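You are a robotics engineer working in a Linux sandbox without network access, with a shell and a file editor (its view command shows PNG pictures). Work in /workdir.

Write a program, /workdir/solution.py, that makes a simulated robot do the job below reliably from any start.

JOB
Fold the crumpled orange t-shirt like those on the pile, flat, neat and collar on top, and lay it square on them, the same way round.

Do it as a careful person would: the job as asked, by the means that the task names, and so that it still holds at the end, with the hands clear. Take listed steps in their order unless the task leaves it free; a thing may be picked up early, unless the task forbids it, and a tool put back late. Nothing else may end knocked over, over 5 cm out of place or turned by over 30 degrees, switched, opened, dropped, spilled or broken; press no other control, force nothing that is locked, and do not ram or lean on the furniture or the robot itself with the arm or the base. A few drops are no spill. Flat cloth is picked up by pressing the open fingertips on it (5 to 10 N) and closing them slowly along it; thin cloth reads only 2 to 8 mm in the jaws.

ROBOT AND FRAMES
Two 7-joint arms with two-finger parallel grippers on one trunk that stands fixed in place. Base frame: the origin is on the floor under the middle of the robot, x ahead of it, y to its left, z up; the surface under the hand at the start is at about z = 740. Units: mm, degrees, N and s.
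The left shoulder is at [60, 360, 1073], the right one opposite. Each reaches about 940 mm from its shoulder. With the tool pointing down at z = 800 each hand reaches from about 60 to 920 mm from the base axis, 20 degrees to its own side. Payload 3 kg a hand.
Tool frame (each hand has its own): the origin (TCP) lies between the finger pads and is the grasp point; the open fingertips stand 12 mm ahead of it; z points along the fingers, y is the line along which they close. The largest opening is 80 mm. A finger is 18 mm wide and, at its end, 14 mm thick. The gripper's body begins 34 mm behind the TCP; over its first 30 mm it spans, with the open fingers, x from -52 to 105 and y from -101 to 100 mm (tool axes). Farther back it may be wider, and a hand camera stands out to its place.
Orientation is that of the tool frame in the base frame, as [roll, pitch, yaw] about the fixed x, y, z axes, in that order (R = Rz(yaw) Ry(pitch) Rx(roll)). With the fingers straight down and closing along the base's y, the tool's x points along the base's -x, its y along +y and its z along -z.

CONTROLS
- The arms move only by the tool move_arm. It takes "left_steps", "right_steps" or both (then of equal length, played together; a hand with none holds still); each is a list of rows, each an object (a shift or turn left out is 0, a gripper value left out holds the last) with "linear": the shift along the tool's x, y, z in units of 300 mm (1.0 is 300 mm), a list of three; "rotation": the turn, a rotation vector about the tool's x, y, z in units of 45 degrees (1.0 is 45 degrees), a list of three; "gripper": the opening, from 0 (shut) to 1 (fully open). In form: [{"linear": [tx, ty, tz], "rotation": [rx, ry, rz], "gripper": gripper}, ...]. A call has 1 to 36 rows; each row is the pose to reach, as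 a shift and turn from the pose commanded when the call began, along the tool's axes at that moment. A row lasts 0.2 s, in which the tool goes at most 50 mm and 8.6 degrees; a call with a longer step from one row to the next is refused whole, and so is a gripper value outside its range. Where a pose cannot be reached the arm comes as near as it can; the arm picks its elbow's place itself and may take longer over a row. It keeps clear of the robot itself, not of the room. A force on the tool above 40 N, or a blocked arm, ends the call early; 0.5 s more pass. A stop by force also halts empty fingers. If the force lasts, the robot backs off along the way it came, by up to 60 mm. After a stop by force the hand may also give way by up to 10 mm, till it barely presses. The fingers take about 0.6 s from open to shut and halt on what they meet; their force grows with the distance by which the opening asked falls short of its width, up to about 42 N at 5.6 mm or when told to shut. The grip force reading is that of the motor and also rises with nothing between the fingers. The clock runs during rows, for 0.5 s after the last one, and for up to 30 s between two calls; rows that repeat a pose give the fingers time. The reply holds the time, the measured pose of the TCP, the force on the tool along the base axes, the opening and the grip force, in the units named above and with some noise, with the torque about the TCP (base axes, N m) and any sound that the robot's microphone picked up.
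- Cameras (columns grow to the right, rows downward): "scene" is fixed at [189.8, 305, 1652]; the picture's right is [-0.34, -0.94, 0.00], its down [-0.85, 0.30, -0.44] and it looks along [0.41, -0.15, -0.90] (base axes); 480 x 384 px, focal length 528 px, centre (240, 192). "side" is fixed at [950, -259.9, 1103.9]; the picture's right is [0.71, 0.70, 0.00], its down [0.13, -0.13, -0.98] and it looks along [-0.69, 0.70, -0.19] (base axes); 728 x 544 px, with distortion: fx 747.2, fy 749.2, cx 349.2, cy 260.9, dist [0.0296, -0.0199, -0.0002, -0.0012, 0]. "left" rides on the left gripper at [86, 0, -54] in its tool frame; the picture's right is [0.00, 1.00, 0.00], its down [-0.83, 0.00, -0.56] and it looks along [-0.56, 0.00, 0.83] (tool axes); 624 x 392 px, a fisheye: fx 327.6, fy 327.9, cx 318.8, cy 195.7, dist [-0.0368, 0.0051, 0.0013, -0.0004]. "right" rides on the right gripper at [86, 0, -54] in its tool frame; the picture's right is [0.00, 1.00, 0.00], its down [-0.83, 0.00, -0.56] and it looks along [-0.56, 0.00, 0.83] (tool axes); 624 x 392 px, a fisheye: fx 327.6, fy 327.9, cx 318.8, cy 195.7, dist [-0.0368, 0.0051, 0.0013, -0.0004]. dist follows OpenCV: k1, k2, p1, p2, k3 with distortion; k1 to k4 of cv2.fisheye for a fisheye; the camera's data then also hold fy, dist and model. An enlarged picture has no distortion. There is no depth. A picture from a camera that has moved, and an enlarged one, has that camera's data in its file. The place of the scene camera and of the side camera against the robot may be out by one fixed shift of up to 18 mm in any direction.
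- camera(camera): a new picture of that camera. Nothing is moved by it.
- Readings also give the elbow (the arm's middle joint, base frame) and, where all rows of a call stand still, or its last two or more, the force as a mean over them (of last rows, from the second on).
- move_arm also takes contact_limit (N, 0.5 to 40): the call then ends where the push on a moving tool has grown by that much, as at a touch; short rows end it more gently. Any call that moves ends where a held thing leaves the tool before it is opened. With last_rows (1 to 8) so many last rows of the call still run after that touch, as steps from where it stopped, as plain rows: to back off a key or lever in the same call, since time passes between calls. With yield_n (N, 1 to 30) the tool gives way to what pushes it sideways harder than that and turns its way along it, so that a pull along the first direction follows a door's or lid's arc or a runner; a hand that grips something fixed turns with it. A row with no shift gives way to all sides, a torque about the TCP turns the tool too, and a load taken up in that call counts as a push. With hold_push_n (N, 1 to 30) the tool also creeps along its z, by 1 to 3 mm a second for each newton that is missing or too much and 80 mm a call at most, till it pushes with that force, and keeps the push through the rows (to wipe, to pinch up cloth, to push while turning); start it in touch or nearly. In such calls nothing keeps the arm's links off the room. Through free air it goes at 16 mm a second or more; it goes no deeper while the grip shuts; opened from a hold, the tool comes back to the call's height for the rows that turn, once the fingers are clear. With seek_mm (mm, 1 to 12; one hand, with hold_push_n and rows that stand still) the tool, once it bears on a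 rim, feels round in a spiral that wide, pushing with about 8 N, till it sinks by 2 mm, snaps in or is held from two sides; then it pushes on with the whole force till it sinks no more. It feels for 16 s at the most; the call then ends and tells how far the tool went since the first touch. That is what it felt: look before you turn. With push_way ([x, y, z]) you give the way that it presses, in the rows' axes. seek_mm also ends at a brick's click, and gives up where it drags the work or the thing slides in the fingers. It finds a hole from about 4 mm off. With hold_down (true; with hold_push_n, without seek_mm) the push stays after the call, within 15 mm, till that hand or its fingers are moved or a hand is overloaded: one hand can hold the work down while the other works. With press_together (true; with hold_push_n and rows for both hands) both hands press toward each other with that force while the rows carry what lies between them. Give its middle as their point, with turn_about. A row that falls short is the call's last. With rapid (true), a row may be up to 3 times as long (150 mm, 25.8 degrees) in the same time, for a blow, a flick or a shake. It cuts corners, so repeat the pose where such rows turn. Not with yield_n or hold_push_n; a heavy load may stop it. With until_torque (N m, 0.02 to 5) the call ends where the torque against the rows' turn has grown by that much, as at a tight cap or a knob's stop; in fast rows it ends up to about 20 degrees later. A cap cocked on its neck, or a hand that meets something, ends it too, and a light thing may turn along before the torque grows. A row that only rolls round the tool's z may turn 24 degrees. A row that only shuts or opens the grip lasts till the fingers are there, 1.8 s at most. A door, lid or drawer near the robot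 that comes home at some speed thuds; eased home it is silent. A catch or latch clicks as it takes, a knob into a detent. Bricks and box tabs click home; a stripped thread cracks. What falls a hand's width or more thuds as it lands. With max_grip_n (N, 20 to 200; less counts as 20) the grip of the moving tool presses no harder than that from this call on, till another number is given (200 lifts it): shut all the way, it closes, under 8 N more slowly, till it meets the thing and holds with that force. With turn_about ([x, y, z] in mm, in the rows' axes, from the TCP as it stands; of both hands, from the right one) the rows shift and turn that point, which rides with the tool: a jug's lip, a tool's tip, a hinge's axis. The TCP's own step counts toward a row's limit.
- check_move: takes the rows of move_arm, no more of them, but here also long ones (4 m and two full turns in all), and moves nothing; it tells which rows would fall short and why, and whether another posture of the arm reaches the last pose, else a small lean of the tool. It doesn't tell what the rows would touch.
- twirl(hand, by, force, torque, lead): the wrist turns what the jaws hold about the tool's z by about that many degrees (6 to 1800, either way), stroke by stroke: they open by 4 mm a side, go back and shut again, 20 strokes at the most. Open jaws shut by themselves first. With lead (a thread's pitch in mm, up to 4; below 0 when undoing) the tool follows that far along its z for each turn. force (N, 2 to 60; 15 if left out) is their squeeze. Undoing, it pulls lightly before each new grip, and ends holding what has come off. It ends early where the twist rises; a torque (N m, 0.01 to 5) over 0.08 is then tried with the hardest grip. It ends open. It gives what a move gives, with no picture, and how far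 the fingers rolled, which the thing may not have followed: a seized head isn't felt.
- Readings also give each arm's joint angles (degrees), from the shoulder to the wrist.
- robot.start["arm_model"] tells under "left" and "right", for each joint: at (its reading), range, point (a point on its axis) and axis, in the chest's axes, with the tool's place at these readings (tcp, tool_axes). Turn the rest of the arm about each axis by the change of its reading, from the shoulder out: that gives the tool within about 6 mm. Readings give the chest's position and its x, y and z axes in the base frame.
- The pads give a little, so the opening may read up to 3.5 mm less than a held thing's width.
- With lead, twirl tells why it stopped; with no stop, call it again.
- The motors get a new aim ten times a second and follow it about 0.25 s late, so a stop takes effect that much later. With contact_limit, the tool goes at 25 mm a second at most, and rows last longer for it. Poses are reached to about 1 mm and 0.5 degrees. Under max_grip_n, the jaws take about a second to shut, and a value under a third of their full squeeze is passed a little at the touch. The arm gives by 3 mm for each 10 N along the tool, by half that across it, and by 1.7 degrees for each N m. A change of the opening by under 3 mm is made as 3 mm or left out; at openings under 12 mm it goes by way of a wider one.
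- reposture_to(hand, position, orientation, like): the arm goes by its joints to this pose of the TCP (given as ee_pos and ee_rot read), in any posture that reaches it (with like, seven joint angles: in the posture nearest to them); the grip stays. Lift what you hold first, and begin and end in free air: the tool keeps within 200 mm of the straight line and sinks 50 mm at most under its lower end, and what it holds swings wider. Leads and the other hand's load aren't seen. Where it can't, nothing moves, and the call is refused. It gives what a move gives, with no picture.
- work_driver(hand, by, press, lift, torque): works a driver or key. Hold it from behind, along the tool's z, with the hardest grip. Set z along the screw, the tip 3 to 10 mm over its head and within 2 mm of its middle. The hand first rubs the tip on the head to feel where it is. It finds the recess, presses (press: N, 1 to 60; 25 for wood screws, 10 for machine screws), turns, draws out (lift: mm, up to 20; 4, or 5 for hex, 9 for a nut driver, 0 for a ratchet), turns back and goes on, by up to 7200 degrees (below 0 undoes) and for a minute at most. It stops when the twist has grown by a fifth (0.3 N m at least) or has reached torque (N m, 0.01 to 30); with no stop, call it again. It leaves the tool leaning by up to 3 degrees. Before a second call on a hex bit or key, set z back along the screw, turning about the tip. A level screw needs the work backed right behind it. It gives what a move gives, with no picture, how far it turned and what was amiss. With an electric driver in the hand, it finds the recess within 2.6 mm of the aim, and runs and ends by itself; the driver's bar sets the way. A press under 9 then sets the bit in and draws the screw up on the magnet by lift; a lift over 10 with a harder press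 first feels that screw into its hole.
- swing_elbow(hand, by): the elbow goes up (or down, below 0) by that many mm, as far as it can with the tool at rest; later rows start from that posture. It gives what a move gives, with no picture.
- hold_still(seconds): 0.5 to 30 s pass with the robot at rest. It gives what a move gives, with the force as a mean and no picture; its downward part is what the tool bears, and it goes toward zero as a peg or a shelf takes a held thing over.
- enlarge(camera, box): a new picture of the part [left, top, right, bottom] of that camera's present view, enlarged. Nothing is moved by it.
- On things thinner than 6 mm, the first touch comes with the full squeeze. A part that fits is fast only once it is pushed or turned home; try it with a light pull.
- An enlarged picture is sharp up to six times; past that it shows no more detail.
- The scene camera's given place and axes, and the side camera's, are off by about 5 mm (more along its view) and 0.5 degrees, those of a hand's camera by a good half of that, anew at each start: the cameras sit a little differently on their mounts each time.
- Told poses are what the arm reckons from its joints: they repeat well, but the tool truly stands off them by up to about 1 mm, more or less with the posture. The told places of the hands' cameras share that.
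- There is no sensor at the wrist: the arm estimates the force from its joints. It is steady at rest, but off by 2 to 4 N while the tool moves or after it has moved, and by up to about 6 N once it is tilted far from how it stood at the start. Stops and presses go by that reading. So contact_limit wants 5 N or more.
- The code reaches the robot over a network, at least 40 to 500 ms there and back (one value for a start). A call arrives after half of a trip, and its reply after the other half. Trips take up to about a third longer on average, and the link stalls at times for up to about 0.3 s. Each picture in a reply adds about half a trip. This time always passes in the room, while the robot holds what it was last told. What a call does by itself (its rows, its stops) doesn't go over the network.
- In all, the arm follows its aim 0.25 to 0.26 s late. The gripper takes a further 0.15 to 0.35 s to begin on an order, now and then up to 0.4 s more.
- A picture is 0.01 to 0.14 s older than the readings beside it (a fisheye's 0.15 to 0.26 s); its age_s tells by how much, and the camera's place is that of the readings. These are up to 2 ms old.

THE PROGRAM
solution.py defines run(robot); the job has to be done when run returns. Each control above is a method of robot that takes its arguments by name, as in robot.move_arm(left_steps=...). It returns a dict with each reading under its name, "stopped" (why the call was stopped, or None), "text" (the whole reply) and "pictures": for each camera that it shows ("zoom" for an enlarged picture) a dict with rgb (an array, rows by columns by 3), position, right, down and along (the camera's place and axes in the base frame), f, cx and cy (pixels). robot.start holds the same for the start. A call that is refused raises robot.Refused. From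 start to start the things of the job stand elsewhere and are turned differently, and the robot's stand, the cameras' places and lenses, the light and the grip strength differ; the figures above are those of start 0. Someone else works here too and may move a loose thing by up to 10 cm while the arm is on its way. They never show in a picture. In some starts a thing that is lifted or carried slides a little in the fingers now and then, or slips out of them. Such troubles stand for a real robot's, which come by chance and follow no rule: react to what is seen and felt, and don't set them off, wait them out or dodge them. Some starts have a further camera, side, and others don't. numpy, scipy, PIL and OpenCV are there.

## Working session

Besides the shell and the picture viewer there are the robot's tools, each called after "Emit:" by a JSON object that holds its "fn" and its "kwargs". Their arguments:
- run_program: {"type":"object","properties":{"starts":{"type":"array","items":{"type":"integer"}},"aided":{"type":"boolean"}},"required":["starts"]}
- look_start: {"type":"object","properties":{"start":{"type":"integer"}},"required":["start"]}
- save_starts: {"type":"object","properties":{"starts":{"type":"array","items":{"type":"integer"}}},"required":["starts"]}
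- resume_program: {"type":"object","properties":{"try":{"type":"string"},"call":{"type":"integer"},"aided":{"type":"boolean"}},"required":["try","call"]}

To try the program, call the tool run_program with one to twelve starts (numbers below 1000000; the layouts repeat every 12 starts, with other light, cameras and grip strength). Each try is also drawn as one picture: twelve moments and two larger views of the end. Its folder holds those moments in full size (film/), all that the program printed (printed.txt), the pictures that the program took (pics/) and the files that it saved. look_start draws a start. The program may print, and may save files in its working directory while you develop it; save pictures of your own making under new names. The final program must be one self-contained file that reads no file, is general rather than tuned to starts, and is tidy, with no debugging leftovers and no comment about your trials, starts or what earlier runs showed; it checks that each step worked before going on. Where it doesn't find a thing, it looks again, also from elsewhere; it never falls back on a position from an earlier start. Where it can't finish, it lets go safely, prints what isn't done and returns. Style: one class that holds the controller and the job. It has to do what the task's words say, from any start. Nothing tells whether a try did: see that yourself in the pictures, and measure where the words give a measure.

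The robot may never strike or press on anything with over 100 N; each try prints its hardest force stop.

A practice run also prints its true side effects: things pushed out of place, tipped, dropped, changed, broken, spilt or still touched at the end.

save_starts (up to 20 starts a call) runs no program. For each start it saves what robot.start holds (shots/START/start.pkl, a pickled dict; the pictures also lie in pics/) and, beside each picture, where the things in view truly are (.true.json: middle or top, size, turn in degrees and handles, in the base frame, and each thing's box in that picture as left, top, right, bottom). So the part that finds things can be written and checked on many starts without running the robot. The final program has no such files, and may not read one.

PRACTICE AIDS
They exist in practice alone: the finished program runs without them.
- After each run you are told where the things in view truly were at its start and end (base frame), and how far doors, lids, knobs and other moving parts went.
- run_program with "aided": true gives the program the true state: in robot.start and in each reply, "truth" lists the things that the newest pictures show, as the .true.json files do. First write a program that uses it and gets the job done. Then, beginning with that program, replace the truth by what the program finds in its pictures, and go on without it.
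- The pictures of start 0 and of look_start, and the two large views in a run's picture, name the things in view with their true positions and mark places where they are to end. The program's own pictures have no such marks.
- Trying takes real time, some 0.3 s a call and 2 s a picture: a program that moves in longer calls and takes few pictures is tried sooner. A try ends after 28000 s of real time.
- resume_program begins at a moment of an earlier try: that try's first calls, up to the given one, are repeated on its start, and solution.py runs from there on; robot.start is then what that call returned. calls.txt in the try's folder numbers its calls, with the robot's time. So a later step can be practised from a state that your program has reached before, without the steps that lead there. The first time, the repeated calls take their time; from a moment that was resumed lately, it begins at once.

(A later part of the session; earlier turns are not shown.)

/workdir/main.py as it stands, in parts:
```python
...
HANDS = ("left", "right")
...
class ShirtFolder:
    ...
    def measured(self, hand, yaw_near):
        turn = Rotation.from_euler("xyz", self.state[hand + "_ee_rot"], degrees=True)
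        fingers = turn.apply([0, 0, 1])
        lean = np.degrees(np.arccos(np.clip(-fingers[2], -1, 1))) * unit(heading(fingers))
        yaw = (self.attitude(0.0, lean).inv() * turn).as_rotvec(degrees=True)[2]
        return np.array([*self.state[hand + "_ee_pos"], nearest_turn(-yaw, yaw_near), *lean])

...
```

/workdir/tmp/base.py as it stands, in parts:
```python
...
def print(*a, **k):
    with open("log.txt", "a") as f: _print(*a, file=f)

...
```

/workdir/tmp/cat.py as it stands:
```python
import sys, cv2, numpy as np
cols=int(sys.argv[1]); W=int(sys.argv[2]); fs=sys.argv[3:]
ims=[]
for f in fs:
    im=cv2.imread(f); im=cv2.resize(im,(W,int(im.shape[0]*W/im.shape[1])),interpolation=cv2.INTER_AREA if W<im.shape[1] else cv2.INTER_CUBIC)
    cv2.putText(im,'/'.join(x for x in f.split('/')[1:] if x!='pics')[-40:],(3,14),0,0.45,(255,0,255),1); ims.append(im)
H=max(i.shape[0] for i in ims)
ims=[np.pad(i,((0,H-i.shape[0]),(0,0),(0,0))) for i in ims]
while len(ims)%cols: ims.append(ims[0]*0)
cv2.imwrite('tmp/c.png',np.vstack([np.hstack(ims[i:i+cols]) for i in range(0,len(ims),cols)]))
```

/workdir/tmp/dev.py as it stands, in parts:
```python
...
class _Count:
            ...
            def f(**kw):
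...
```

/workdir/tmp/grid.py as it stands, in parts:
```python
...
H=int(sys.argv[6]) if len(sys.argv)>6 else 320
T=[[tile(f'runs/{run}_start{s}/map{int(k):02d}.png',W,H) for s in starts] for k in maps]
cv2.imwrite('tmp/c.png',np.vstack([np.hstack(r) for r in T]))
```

View /workdir/tmp/c.png

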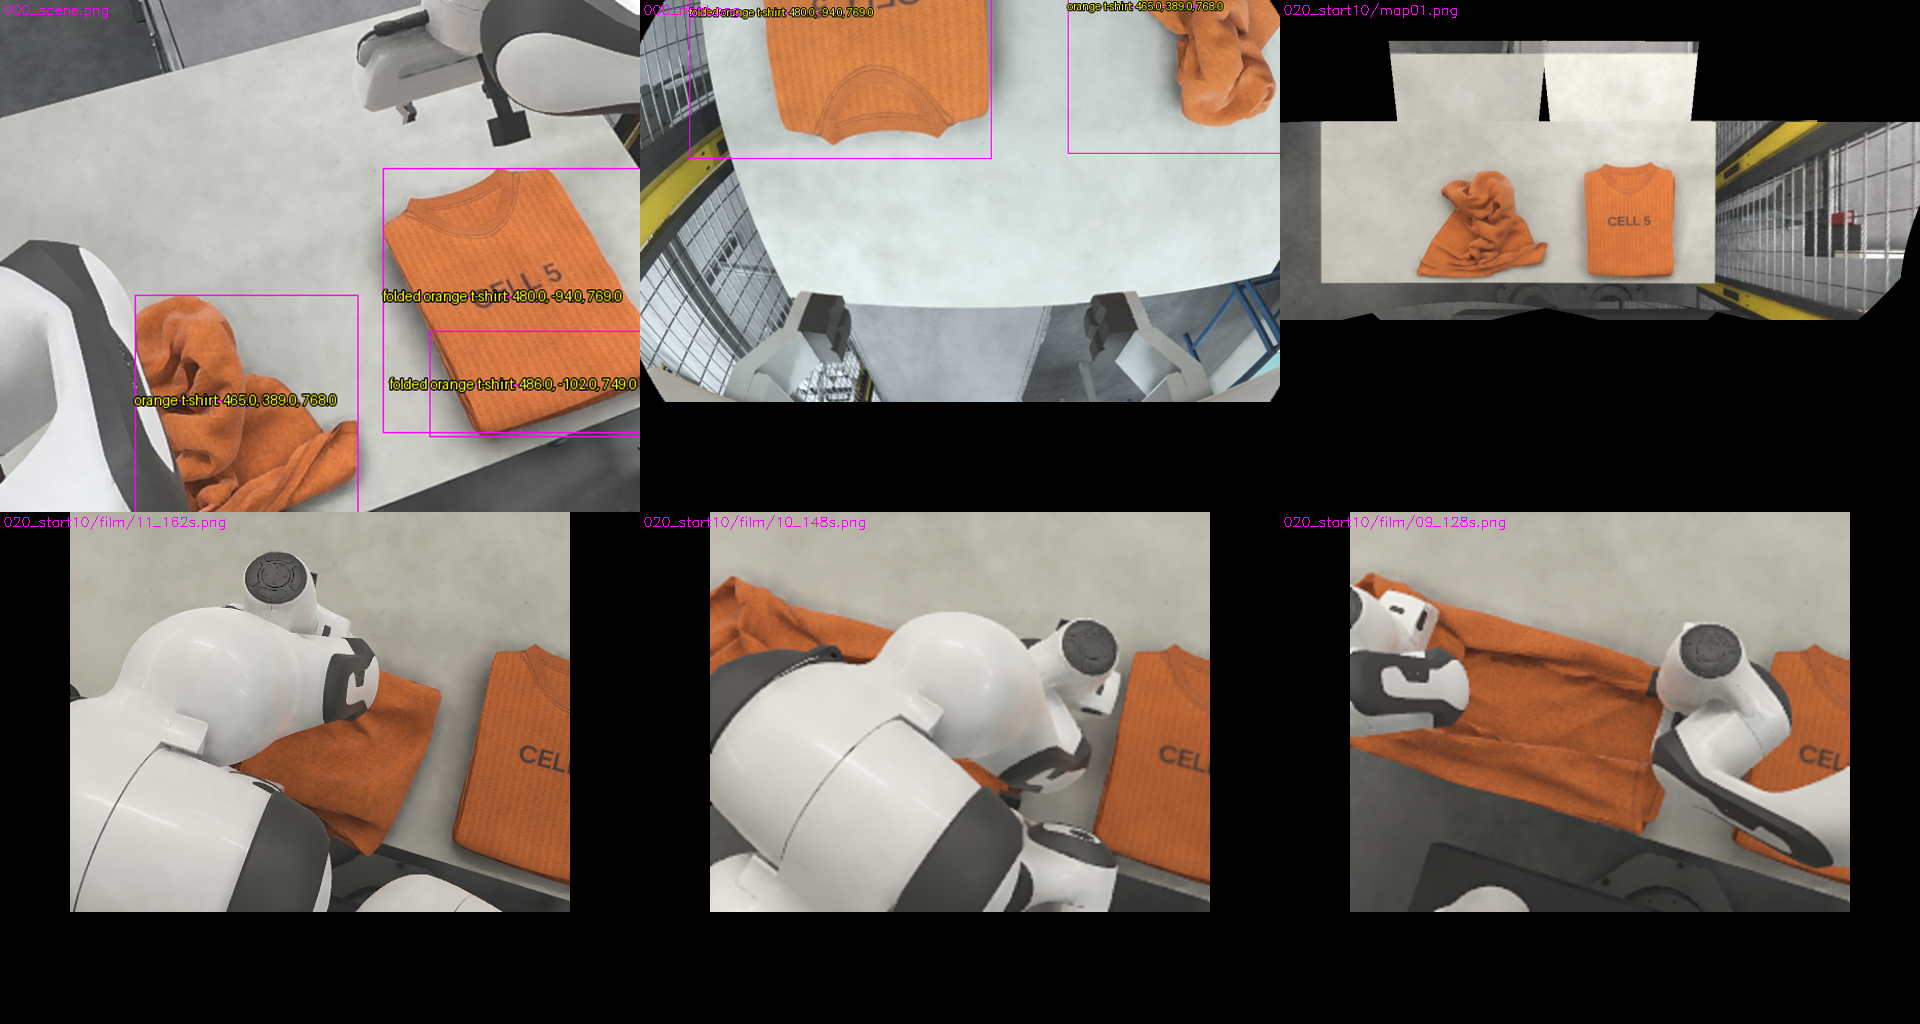

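```bash
cd /workdir && python tmp/grid.py 020 1,2,3,4,6,7,9,11 7,8 1.0 236 236 && cp tmp/c.png tmp/c1.png && python tmp/cat.py 4 470 runs/020_start{1,2,4,6,7,9,3,11}/snap07_1.png && cp tmp/c.png tmp/c2.png && python tmp/cat.py 2 940 runs/020_start{2,4,7,9}/hands08.png && cp tmp/c.png tmp/c3.png; grep -hE "^(packet|corners|pile)" runs/020_start{3,11}/log.txt
```

```text
pile [ 618. -346.] 0.0 (356.0, 280.0)
packet [ 570.5 -101. ] 90.1 671.0 278.9 0.6
corners [  -8. -107.] [  1. 110.]
corners [663. -88.] [650. 113.]
corners [465. -97.] [458. 100.]
pile [ 625.6 -166.8] 0.5 (355.81939697265625, 280.2926330566406)
packet [585.7  30.6] 91.5 344.0 279.6 -6.9
corners [333. -95.] [325. 108.]
pile [ 524. -642.] 0.0 (356.0, 280.0)
packet [ 533.8 -285. ] 90.3 676.0 277.0 0.7
corners [   0. -108.] [ -5. 107.]
corners [ 653. -117.] [660. 112.]
corners [ 649. -119.] [666. 110.]
pile [ 529.3 -295. ] 0.5 (356.2503662109375, 280.0889587402344)
packet [515.6  53.4] 85.9 348.0 283.8 1.5
corners [ 327. -117.] [334. 115.]
```

View /workdir/tmp/c1.png

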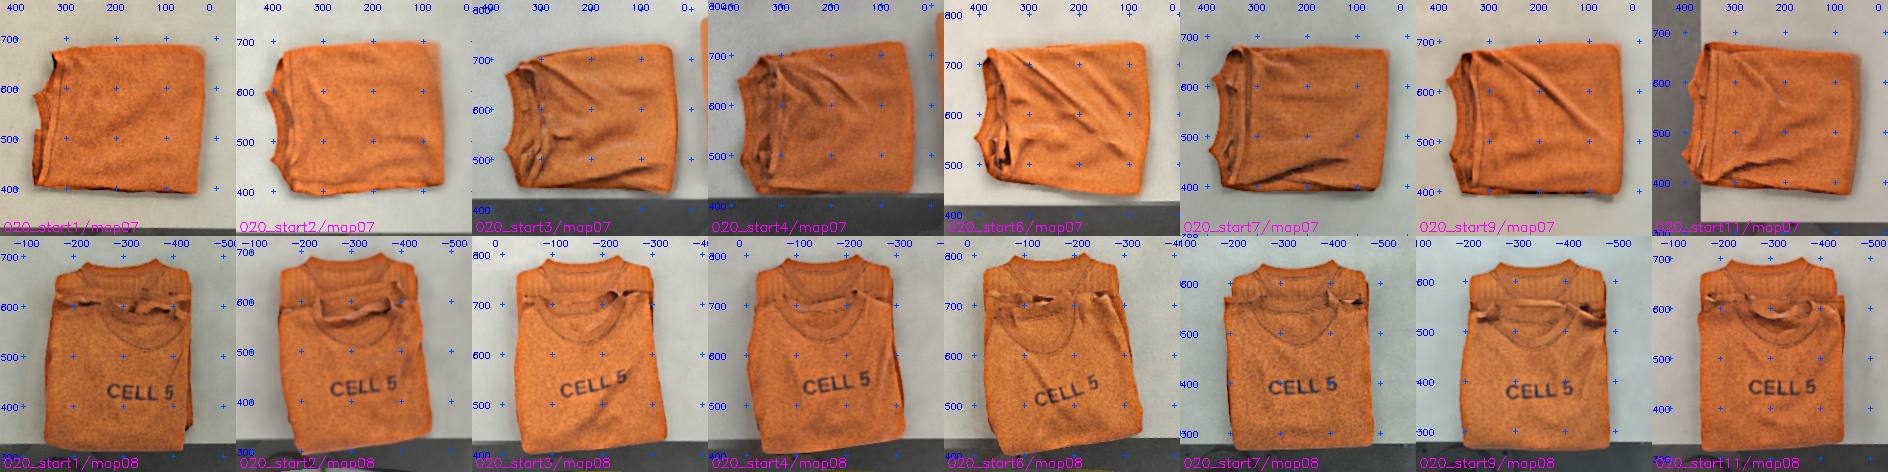

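View /workdir/tmp/c2.png

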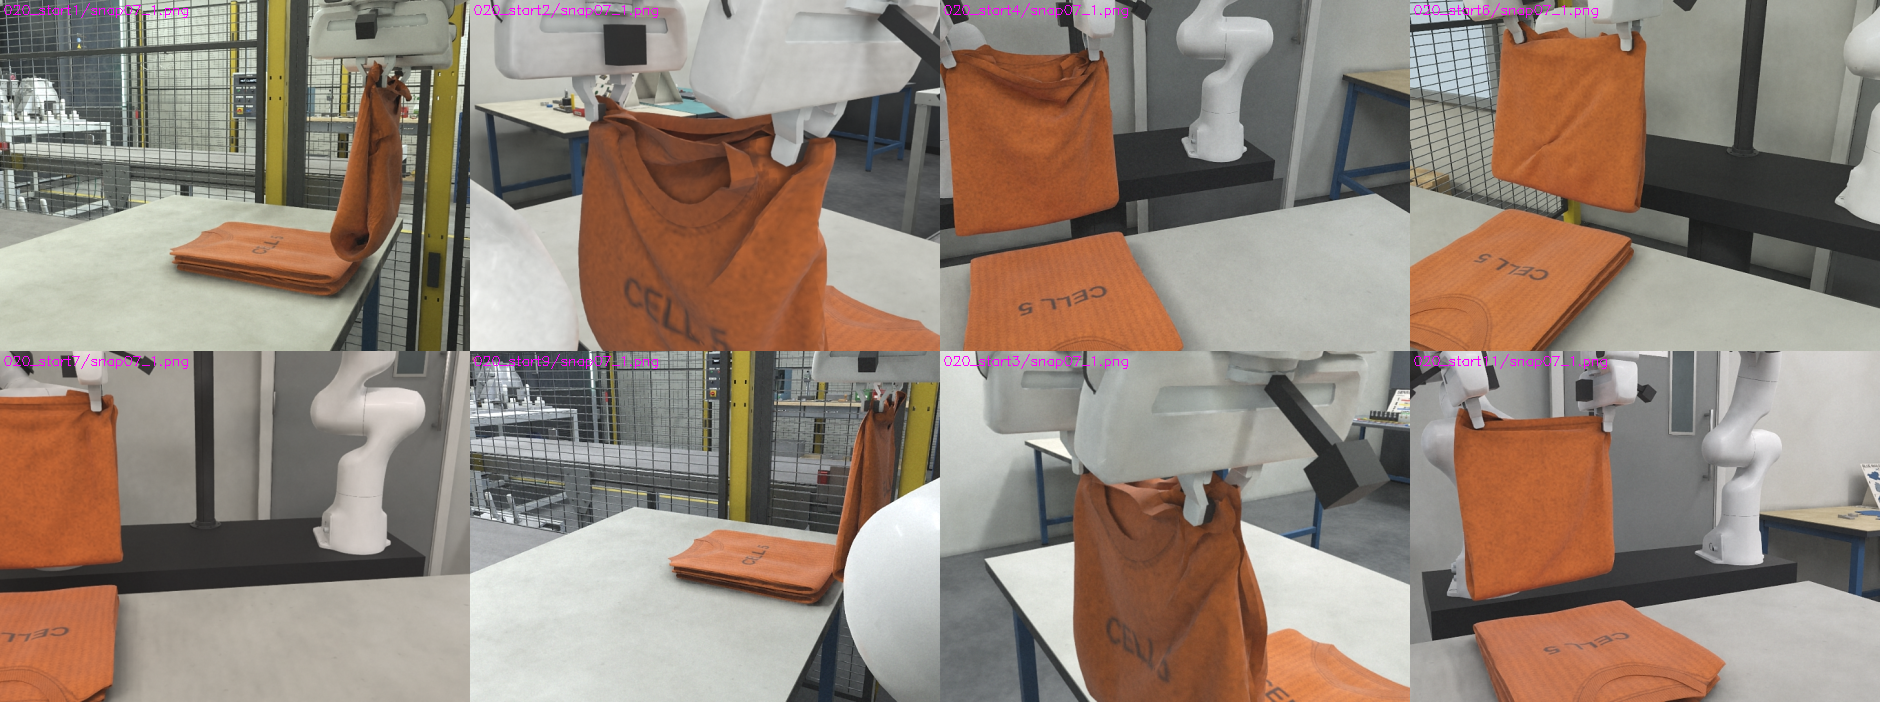

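View /workdir/tmp/c3.png

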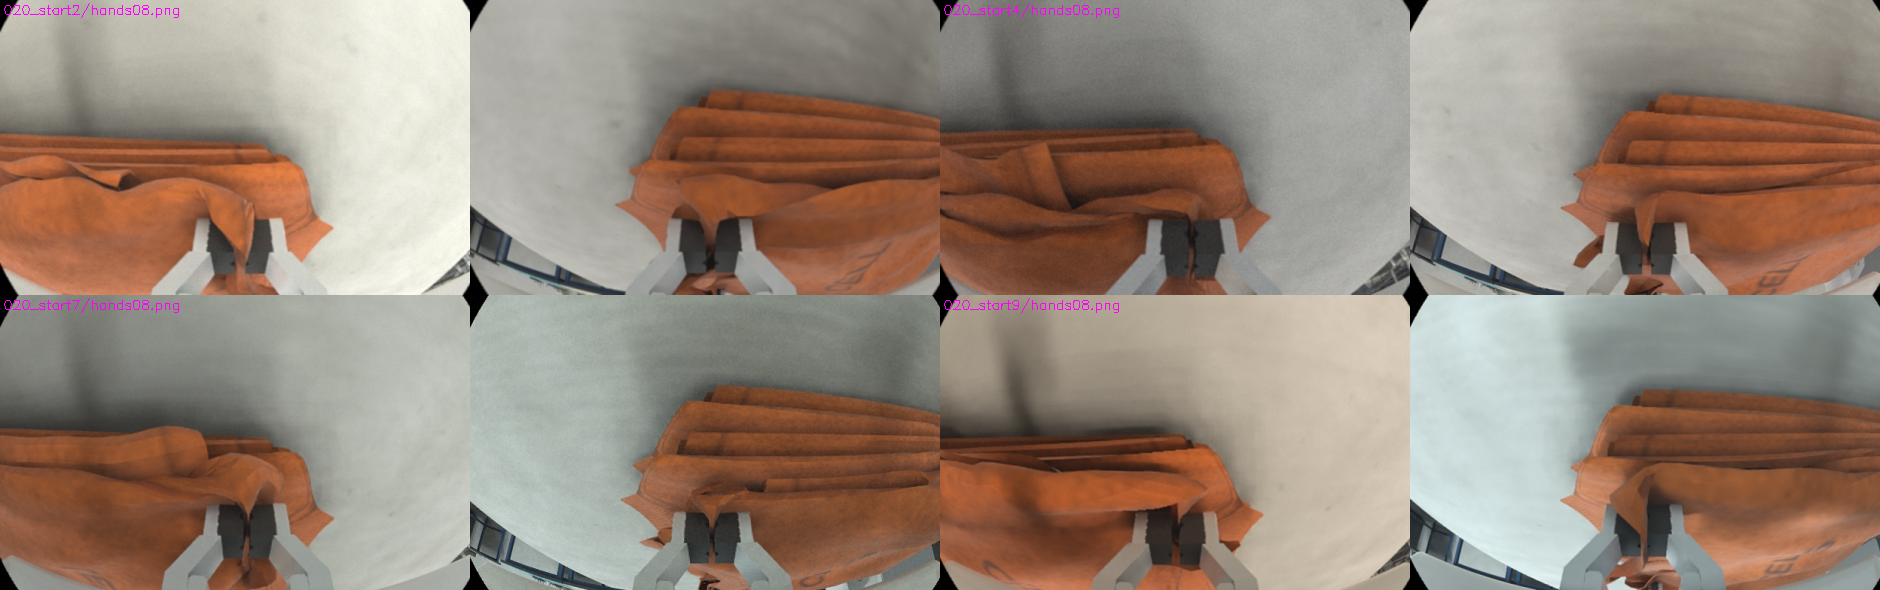

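```bash
cd /workdir && cat > tmp/zoomend.py <<'EOF'
import sys, cv2, numpy as np, os
# zoom on the left (shoulder) end: zoomend.py RUN starts maps [Z]
run=sys.argv[1]; starts=sys.argv[2].split(','); maps=sys.argv[3].split(','); Z=float(sys.argv[4]) if len(sys.argv)>4 else 1.6
W,H=190,250
def tile(f):
    if not os.path.exists(f): return np.zeros((int(H*Z),int(W*Z),3),np.uint8)
    a=cv2.imread(f,-1); m=a[...,3]==255; im=a[...,:3].astype(np.float32)
    r,c=np.nonzero(m); c0=max(c.min()-12,0); r0=int(np.clip((r.min()+r.max()-H)//2,0,im.shape[0]-H))
    im=im[r0:r0+H,c0:c0+W]; im=np.clip(im+1.0*(im-cv2.GaussianBlur(im,(0,0),5))*m[r0:r0+H,c0:c0+W,None],0,255).astype(np.uint8)
    im=cv2.resize(im,(int(W*Z),int(H*Z)),interpolation=cv2.INTER_CUBIC)
    for x in range(200,1100,100):
        rr=int(((1200-x)/2-r0)*Z); cv2.putText(im,str(x),(0,rr+4),0,0.3,(255,0,0),1)
        for y in range(-1000,1100,100):
            cc=int(((1050-y)/2-c0)*Z); cv2.drawMarker(im,(cc,rr),(255,80,0),cv2.MARKER_CROSS,4,1)
            if x==1000: cv2.putText(im,str(y),(cc-10,10),0,0.3,(255,0,0),1)
    cv2.putText(im,f.replace('runs/','').replace('.png',''),(3,im.shape[0]-5),0,0.45,(255,0,255),1); return im
cv2.imwrite('tmp/c.png',np.vstack([np.hstack([tile(f'runs/{run}_start{s}/map{int(k):02d}.png') for s in starts]) for k in maps]))
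EOF
python tmp/zoomend.py 020 2,3,4,6,7,9 4,5,7 1.65; grep -E "^(chest|hem|near fold|spots)" runs/020_start*/log.txt | sed 's/runs.020_//; s/.log.txt//' | awk -F: '{a[$1]=a[$1] " | " $2} END {for (k in a) print k, a[k]}' | sort -V | sed 's/\([0-9]\)\.[0-9]*/\1/g'
```

```text
start0  | chest [410 840] 96 52 56 | hem [691 237] 93 12 -4 | spots [567 797] [592 252] 545 | chest [384 818] 88 82 51 | hem [628 162] 92 3 0 | near fold [ 98 102 103 106 108 109 112 113 113 116 115 113] | spots -71 -159 -537 -85
start1  | chest [494 504] 96 45 69 | hem [ 700  -148] 77 0 0 | spots [651 461] [ 609 -105] 568 | chest [490 492] 88 82 34 | hem [ 740 -177] 91 2 -1 | near fold [ 92  92  95  96  98  97  96  97  99  98  99 103] | spots -80 -134 -551 -85
start2  | chest [428 552] 103 93 70 | hem [786 -70] 97 2 0 | spots [591  524] [685 -58] 590 | chest [524 514] 90 76 66 | hem [856 -97] 109 34 4 | near fold [141 141 141 141 141 141 141 141 138 141 138 138] | spots -93 -209 -496 -192
start3  | chest [476 598] 102 69 69 | hem [813 -12] 93 2 0 | spots [638 567] [713   5] 566 | chest [568 576] 88 85 70 | hem [ 789 -114] 87 2 1 | near fold [130 132 133 132 134 133 134 133 135 136 135 137] | spots -94 -191 -571 -97
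start4  | chest [484 584] 97 72 43 | hem [839 -35] 96 4 -1 | spots [643 536] [740 -25] 570 | chest [562 556] 88 91 31 | hem [ 795 -122] 86 7 -2 | near fold [128 132 135 136 142 143 144 143 145 144 143 143] | spots -75 -200 -561 -106
start5  | chest [454 530] 108 37 72 | hem [825 -54 ] 94 2 0 | spots [620 510] [726 -40] 560 | chest [542 532] 88 83 59 | hem [ 780 -148] 87 1 -3 | near fold [106 110 113 114 118 121 122 121 125 126 127 125] | spots -98 -197 -563 -90
start6  | chest [504 546] 99 69 35 | hem [829 -58] 96 6 0 | spots [663 512] [729 -45] 562 | chest [572 558] 85 81 52 | hem [ 791 -132] 90 7 9 | near fold [110 116 120 122 124 130 134 136 136 136 142 139] | spots -113 -197 -563 -107
start7  | chest [420 574] 105 87 78 | hem [773 -42] 94 4 -1 | spots [582 553] [673 -30] 590 | chest [536 532] 87 92 80 | hem [ 750 -171 ] 87 2 1 | near fold [116 118 119 120 123 125 130 133 135 138 142 143] | spots -94 -216 -582 -91
start8  | chest [448 700] 100 55 41 | hem [814 120] 93 1 1 | spots [610 657] [715 139] 529 | chest [548 710] 88 82 68 | hem [761  24] 86 1 2 | near fold [128 130 129 128 126 125 124 123 123 122 123 123] | spots -92 -172 -565 -88
start9  | chest [426 554] 103 86 71 | hem [783 -57] 95 3 1 | spots [589 522] [684 -41] 571 | chest [536 526] 88 78 69 | hem [ 741 -167] 84 0 -2 | near fold [134 138 139 138 140 141 142 141 141 144 143 145] | spots -86 -216 -576 -88
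start10  | chest [290 848] 108 42 54 | hem [683 286] 99 5 -1 | spots [459 817] [583 290] 541 | chest [428 818] 79 87 28 | hem [606 152] 80 1 -8 | near fold [ 48  58  69  76  85  99 104 111 118 126 131 136] | spots -100 -173 -525 -73
start11  | chest [446 400] 102 46 60 | hem [ 757  -224] 90 6 1 | spots [608 367 ] [ 659  -200] 569 | chest [512 398] 90 80 86 | hem [ 762 -286 ] 91 4 2 | near fold [129 129 129 129 126 126 126 126 125 125 125 122] | spots -85 -204 -569 -106
```

View /workdir/tmp/c.png

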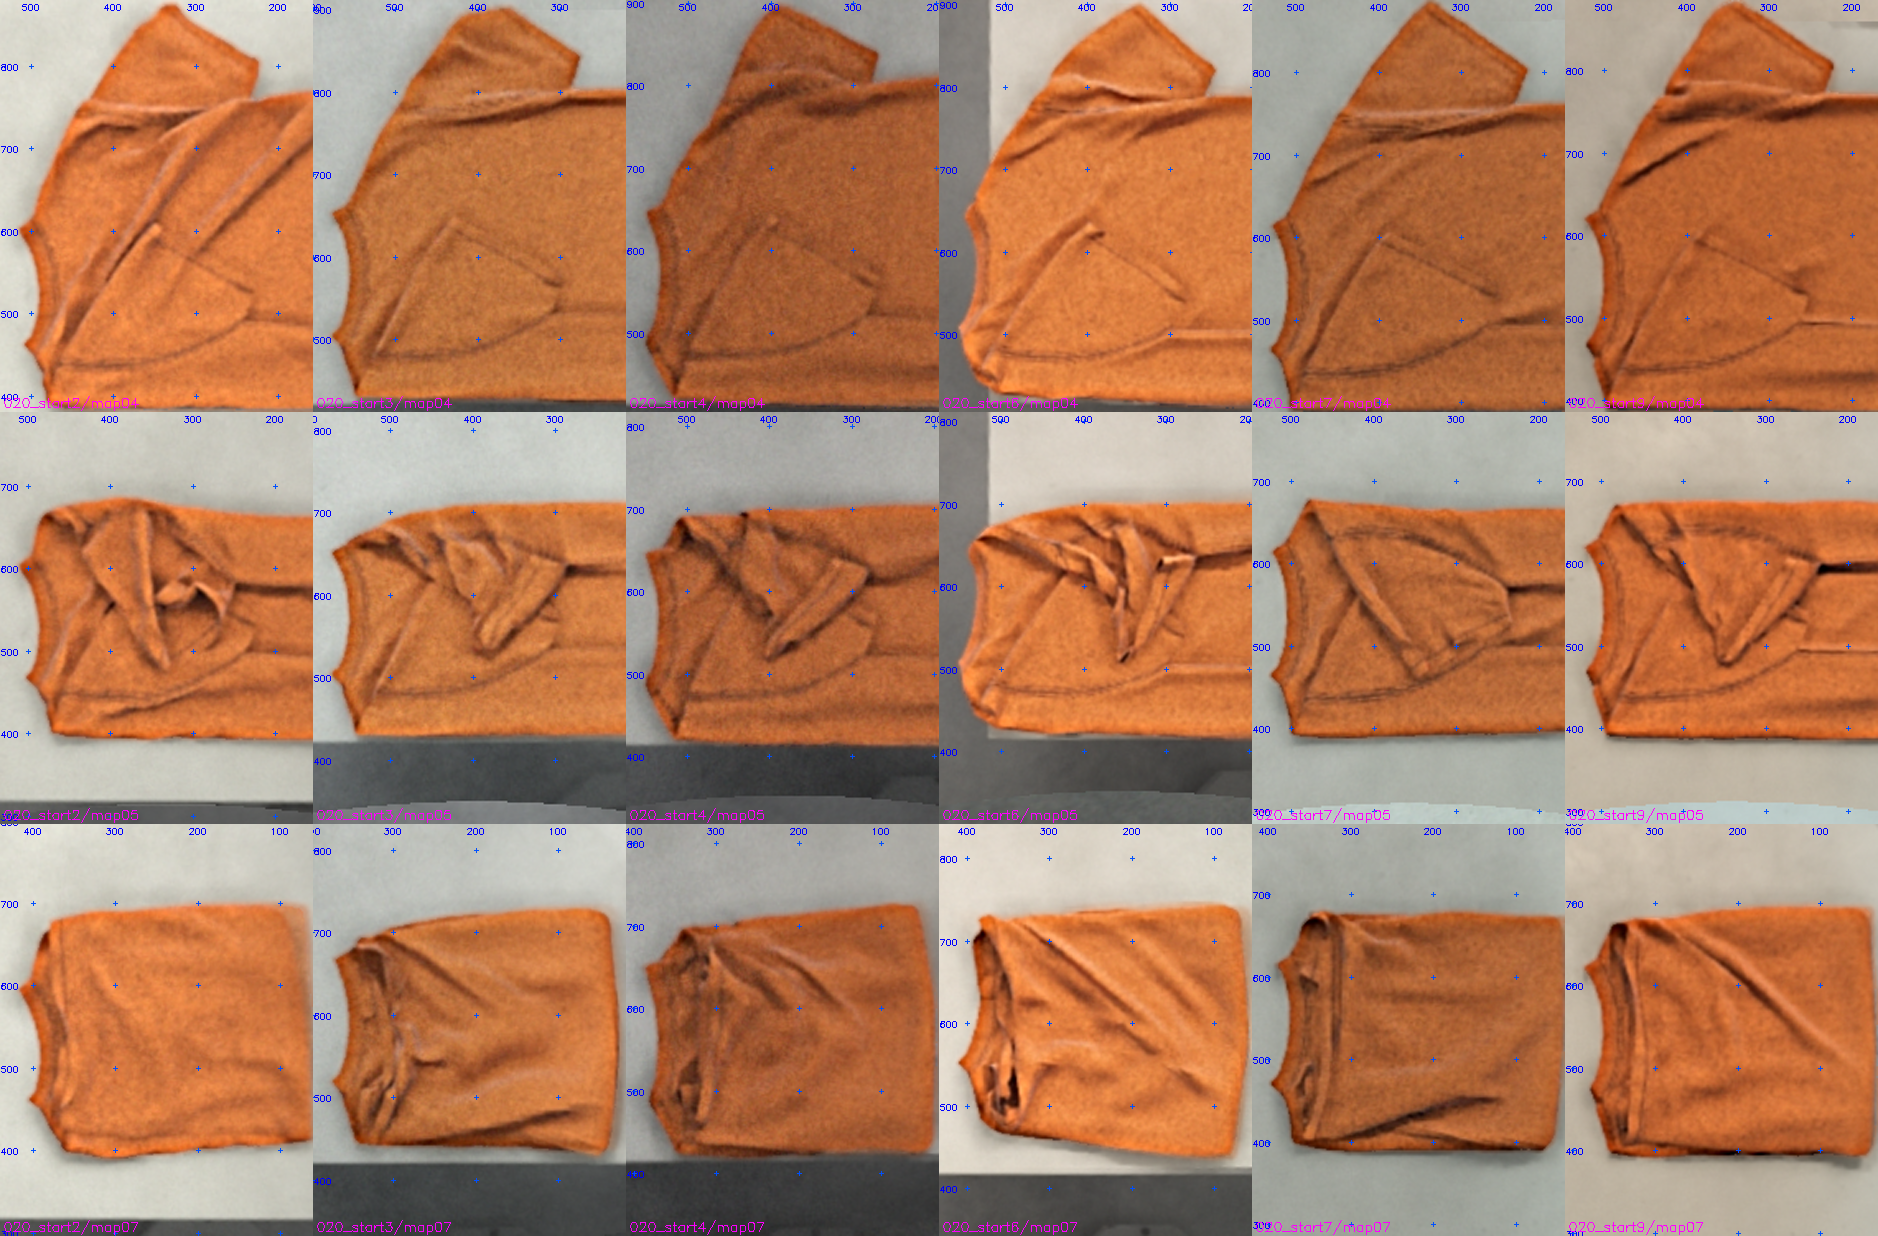

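```bash
cd /workdir && cat > tmp/poses.py <<'EOF'
import sys,re,numpy as np
sys.path.insert(0,'.')
from main import *
# poses.py RUN start first last
run_,st,a,b=sys.argv[1],sys.argv[2],int(sys.argv[3]),int(sys.argv[4])
t=open(f'runs/{run_}_start{st}/full.txt').read().split('--- #')[1:]
f=ShirtFolder.__new__(ShirtFolder)
for blk in t:
    n=int(blk.split()[0])
    if not a<=n<=b: continue
    f.state={k:eval(v) for k,v in re.findall(r'^(\w+(?: angles)?): (\[.*\]|[-\d.]+)$',blk,re.M)}
    print(n,f.state['time'],*[f"{h[0]}{np.round(f.measured(h,-90 if h=='left' else 90)).astype(int).tolist()} o{f.state[h+'_opening']}" for h in HANDS])
EOF
for s in 3 4 6 9 7 11; do n=$(grep "^map 4" runs/020_start$s/log.txt | awk '{print $5}'); echo "== $s"; python tmp/poses.py 020 $s $((n+4)) $((n+11)); done; python tmp/cat.py 3 620 runs/020_start{3,4,6,9,7,11}/snap04_1.png
```

```text
== 3
54 122.9 l[884, 382, 757, -149, 12, 7] o43.9 r[782, -92, 755, 88, 0, 0] o43.7
55 123.7 l[883, 382, 757, -149, 12, 7] o43.9 r[782, -92, 755, 88, 0, 0] o43.7
56 125.7 l[883, 383, 757, -149, 12, 7] o20.4 r[782, -91, 755, 88, 0, 0] o22.1
57 131.4 l[883, 382, 757, -149, 12, 7] o4.8 r[782, -91, 755, 88, 0, 0] o4.6
58 136.0 l[557, 392, 765, -35, 0, 0] o4.8 r[628, -88, 764, 88, 0, 0] o2.4
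60 137.6 l[556, 392, 764, -35, 0, 0] o39.6 r[628, -88, 764, 88, 0, 0] o40.6
61 139.4 l[498, 394, 843, -35, 0, 0] o39.6 r[569, -86, 844, 88, 0, 0] o40.6
== 4
51 122.2 l[883, 385, 756, -151, 12, 7] o44.1 r[790, -100, 756, 89, 0, 0] o44.1
52 123.0 l[883, 385, 756, -151, 12, 7] o44.1 r[790, -100, 756, 89, 0, 0] o44.1
53 124.6 l[882, 385, 756, -151, 12, 7] o20.6 r[790, -99, 756, 89, 0, 0] o22.3
54 130.1 l[883, 385, 756, -151, 12, 7] o4.2 r[789, -100, 756, 89, 0, 0] o2.3
55 134.9 l[538, 390, 764, -31, 0, 0] o4.2 r[616, -98, 765, 89, 0, 0] o2.3
57 136.3 l[537, 390, 764, -31, 0, 0] o40.3 r[616, -98, 765, 89, 0, 0] o40.3
58 138.1 l[479, 390, 844, -31, 0, 0] o40.3 r[557, -97, 845, 89, 0, 0] o40.3
== 6
54 114.0 l[884, 337, 757, -153, 12, 6] o43.7 r[784, -110, 755, 88, 0, 0] o43.9
55 114.8 l[884, 337, 757, -153, 12, 7] o43.7 r[784, -110, 755, 88, 0, 0] o43.9
56 117.1 l[884, 337, 757, -153, 13, 6] o20.0 r[784, -110, 755, 88, 0, 0] o22.1
57 122.7 l[884, 338, 757, -152, 13, 6] o3.6 r[784, -110, 755, 88, 0, 0] o3.9
58 127.5 l[546, 350, 763, -32, 0, 0] o3.6 r[608, -104, 764, 88, 0, 0] o2.1
60 129.6 l[546, 349, 764, -32, 0, 0] o39.5 r[608, -104, 764, 88, 0, 0] o40.3
61 131.6 l[487, 351, 844, -32, 0, 0] o39.5 r[550, -101, 844, 88, 0, 0] o40.3
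== 9
53 126.8 l[870, 340, 755, -145, 7, 6] o44.2 r[736, -146, 755, 88, 0, 0] o43.9
54 129.5 l[871, 340, 755, -145, 8, 6] o22.1 r[736, -146, 755, 88, 0, 0] o22.3
55 135.2 l[871, 341, 755, -145, 8, 5] o3.8 r[736, -145, 755, 88, 0, 0] o4.8
56 139.9 l[493, 351, 765, -37, 0, 0] o3.6 r[598, -142, 765, 88, 0, 0] o4.3
58 141.7 l[493, 352, 764, -38, 0, 0] o39.6 r[598, -142, 764, 88, 0, 0] o40.3
59 143.6 l[434, 353, 843, -37, 0, 0] o39.6 r[540, -141, 844, 88, 0, 0] o40.3
60 146.6 l[550, 349, 1292, 0, -15, 0] o79.4 r[509, -149, 1292, 0, -15, 0] o79.9
== 7
53 128.4 l[870, 336, 756, -37, 7, -5] o44.0 r[744, -149, 755, 89, 0, 0] o44.0
54 129.4 l[870, 336, 756, -37, 7, -5] o44.0 r[744, -149, 755, 89, 0, 0] o44.0
55 135.3 l[870, 336, 756, -37, 7, -6] o22.4 r[744, -149, 755, 89, 0, 0] o22.4
56 141.2 l[870, 336, 756, -37, 7, -5] o5.1 r[744, -149, 755, 89, 0, 0] o2.9
57 146.1 l[492, 343, 765, -145, 0, 0] o4.8 r[601, -146, 765, 89, 0, 0] o2.9
59 148.1 l[492, 343, 765, -145, 0, 0] o39.8 r[601, -146, 765, 89, 0, 0] o39.8
60 150.2 l[433, 344, 845, -145, 0, 0] o39.8 r[542, -146, 845, 89, 0, 0] o39.8
== 11
53 114.3 l[856, 219, 756, -52, 5, -7] o44.0 r[754, -264, 755, 89, 0, 0] o44.0
54 115.1 l[856, 219, 755, -52, 5, -7] o44.0 r[754, -264, 755, 89, 0, 0] o44.0
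55 116.5 l[856, 218, 755, -52, 5, -7] o20.6 r[754, -264, 755, 89, 0, 0] o22.4
56 122.1 l[856, 219, 755, -52, 5, -7] o3.9 r[754, -263, 755, 89, 0, 0] o3.1
57 126.3 l[501, 226, 764, -130, 0, 0] o3.9 r[581, -259, 765, 89, 0, 0] o3.1
59 127.9 l[502, 226, 764, -130, 0, 0] o40.0 r[581, -259, 765, 89, 0, 0] o40.0
60 129.7 l[443, 228, 844, -130, 0, 0] o40.0 r[523, -258, 845, 89, 0, 0] o40.0
```

View /workdir/tmp/c.png

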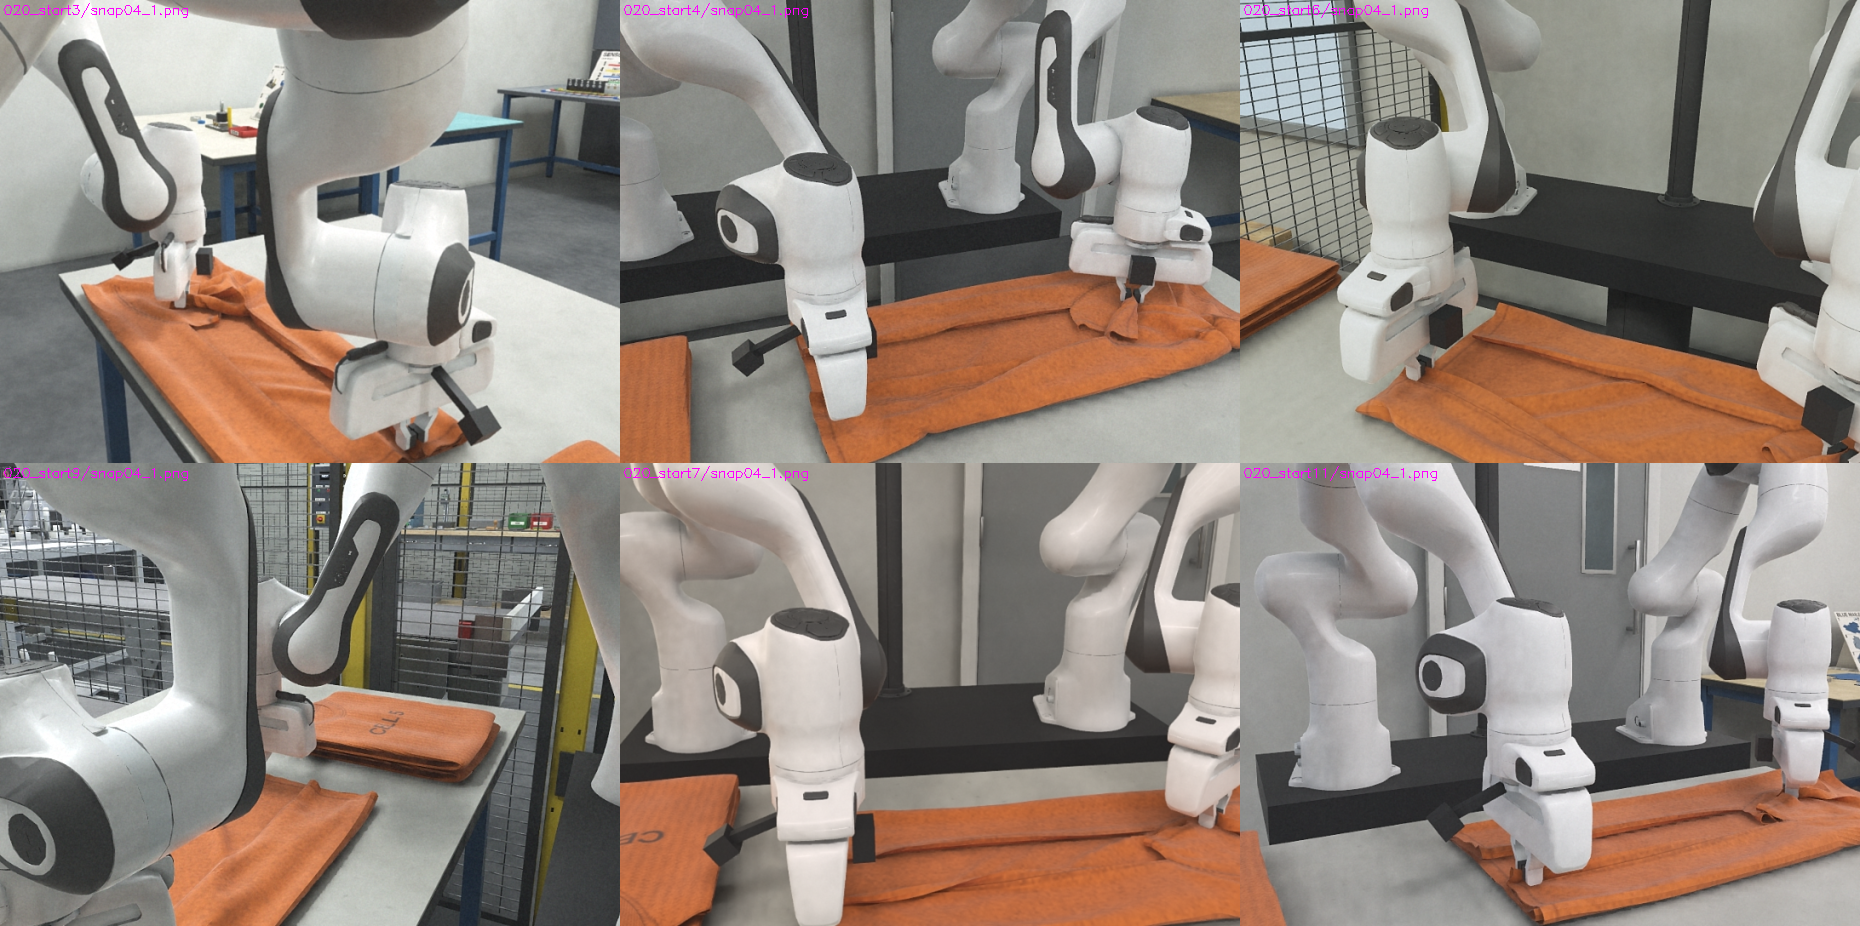

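```bash
cd /workdir && sed -n '/^map 6/,$p' runs/020_start0/log.txt | cut -c1-260; python tmp/cat.py 2 940 runs/020_start{5,8,7,4,1,11}/hands07.png
```

```text
map 6 after call 77 971.0 own [[493, 227, 962], [385, 175, 951], [497, 313, 747], [413, 291, 763]] neck [389.0, 423.0, 742.0] cor [[548, 65, 765], [539, 399, 748], [288, 432, 742], [279, 57, 762]] {True: ([480.0, -94.0], -89.0), False: ([486.0, -102.0], -91.0)
corners [ 259. -107.] [290. 113.]
  #78 t=194.5 (1615) l[517,371,771] F[0,-3,3] o4.2 j[-7,143,14,-189] r[296,397,769] F[-1,-2,1] o4.2 j[10,52,57,88]
  #80 t=201.0 (1686) l[516,371,770] F[1,-2,2] o40.3 j[-7,143,14,-189] r[296,397,768] F[-1,-1,0] o40.3 j[10,52,57,88]
  #81 t=202.8 (1707) l[516,378,771] F[1,-2,1] o40.3 j[-6,143,14,-190] r[295,414,768] F[0,-1,-1] o40.3 j[35,43,64,93] !! ['left hand SHORT: row 1 (row 1: the arm would meet the other arm; short by 10.0 mm and 0.0 degrees)']
  #82 t=205.2 (1733) l[516,378,879] F[1,-2,0] o40.3 j[-19,146,29,-184] r[296,414,888] F[-1,0,-1] o40.3 j[64,50,79,96] !! ['left hand SHORT: row 3 (row 3: the arm would meet the other arm; short by 11.0 mm and 0.0 degrees)']
  #83 t=210.0 (1748) l[386,362,1194] F[0,-3,2] o80.1 j[-1,132,94,-42] r[428,32,975] F[0,-1,-2] o80.1 j[94,124,77,20] !! ['stopped in row 20 (right hand): the arm was blocked (upper arm on something outside); the commanded pose is now the measured one']
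  #84 t=213.4 (1751) l[346,356,1292] F[0,-3,0] o80.1 j[0,117,113,1] r[428,44,974] F[-1,-1,-1] o80.1 j[93,122,77,20]
  #85 t=217.7 (1755) l[346,356,1292] F[2,-2,1] o80.1 j[0,117,113,1] r[477,-95,1002] F[0,0,-1] o80.1 j[10,134,50,-58]
aside -9.9
  #86 t=221.4 (1758) l[346,356,1291] F[2,-3,2] o80.1 j[0,117,113,1] r[447,-96,1292] F[-1,0,0] o80.1 j[13,90,108,31]
pile [477. -95.] 0.0 (354.0, 282.0)
map 7 after call 88 798.0 own [[491, 400, 749], [381, 433, 749], [497, 314, 745], [409, 304, 761]] neck [392.0, 426.0, 742.0] cor [[544, 395, 763], [279, 427, 753], [266, 125, 743], [531, 114, 764]] {True: ([480.0, -94.0], -89.0), False: ([486.0, -102.0], -91.
packet [400.  111.3] 89.0 334.0 284.3 6.0
corners [ 293. -115.] [321. 116.]
  #89 t=229.9 (1770) l[497,381,907] F[-1,-2,-1] o54.1 j[-85,147,37,-152] r[308,355,902] F[-1,0,-1] o54.1 j[43,77,63,82] !! ['left hand SHORT: row 22 (row 22: the arm would meet the other arm; short by 6.0 mm and 2.0 degrees)']
refused it found no way there; nothing moved
refused it found no way there; nothing moved
  #92 t=235.3 (1780) l[520,384,789] F[0,-2,1] o54.1 j[4,143,17,-193] r[290,417,788] F[-1,-1,-1] o54.1 j[52,47,69,81]
  #93 t=236.6 (1792) l[520,384,785] F[0,-2,1] o54.1 j[4,143,16,-193] r[290,418,788] F[0,-1,0] o54.1 j[52,47,69,81] !! ['right hand SHORT: row 2 (row 2: the arm would meet the other arm; short by 4.0 mm and 0.0 degrees)']
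dip left 29.9
dip right 30.5
  #94 t=237.8 (1804) l[520,384,781] F[1,-2,0] o54.1 j[13,142,17,-200] r[290,418,788] F[-1,0,0] o54.1 j[52,47,69,81] !! ['right hand SHORT: row 1 (row 1: the arm would meet the other arm; short by 3.0 mm and 5.0 degrees)']
  #95 t=240.4 (1831) l[520,361,782] F[2,0,0] o2.2 j[17,143,16,-194] r[298,396,788] F[-1,0,-1] o3.1 j[51,58,67,85]
  #96 t=241.6 (1842) l[520,361,781] F[2,0,0] o2.2 j[17,143,16,-194] r[298,396,788] F[-1,0,-1] o3.1 j[51,58,67,85]
  #97 t=242.7 (1853) l[520,361,786] F[2,-2,-2] o2.2 j[18,143,17,-194] r[298,396,788] F[-1,0,-1] o3.1 j[51,58,67,85]
  #98 t=248.6 (1910) l[520,361,786] F[2,-2,-2] o40.1 j[18,143,17,-194] r[298,396,788] F[-1,0,-1] o3.1 j[51,58,67,85]
  #99 t=250.5 (1928) l[519,360,865] F[1,-1,0] o40.1 j[21,145,28,-195] r[298,396,788] F[-1,0,0] o3.1 j[51,59,67,85]
  #100 t=252.0 (1943) l[509,375,848] F[2,-2,1] o54.2 j[18,147,24,-187] r[298,396,788] F[-2,-1,0] o3.1 j[51,59,67,85]
  #101 t=253.5 (1957) l[510,375,788] F[1,-2,0] o54.2 j[14,145,16,-183] r[298,396,788] F[-2,1,0] o3.1 j[51,59,67,85]
  #102 t=257.5 (2001) l[510,375,759] F[0,-2,4] o54.2 j[13,144,12,-182] r[298,396,788] F[-1,0,0] o3.1 j[51,59,67,85]
dip left 3.5
  #103 t=258.6 (2013) l[510,375,758] F[1,-1,6] o54.2 j[14,144,12,-183] r[298,395,788] F[-1,0,0] o3.1 j[51,59,67,85]
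  #104 t=261.2 (2050) l[510,354,759] F[1,2,11] o7.3 j[14,144,12,-180] r[298,396,788] F[-1,0,-1] o3.1 j[51,59,67,85]
  #105 t=262.3 (2064) l[510,354,759] F[1,2,10] o7.3 j[14,144,12,-180] r[298,396,788] F[-1,0,-1] o3.1 j[51,59,67,85]
  #106 t=264.4 (2093) l[521,332,855] F[0,-2,0] o6.6 j[13,145,26,-173] r[286,336,858] F[0,-1,0] o3.1 j[57,80,70,108]
  #109 t=271.6 (2192) l[479,249,1073] F[1,-3,0] o6.5 j[-3,139,61,-115] r[322,89,1075] F[-1,-2,-1] o2.4 j[109,130,71,54] !! ['stopped in row 19 (right hand): the arm was blocked (upper arm on something outside); the commanded pose is now the measured one']
```

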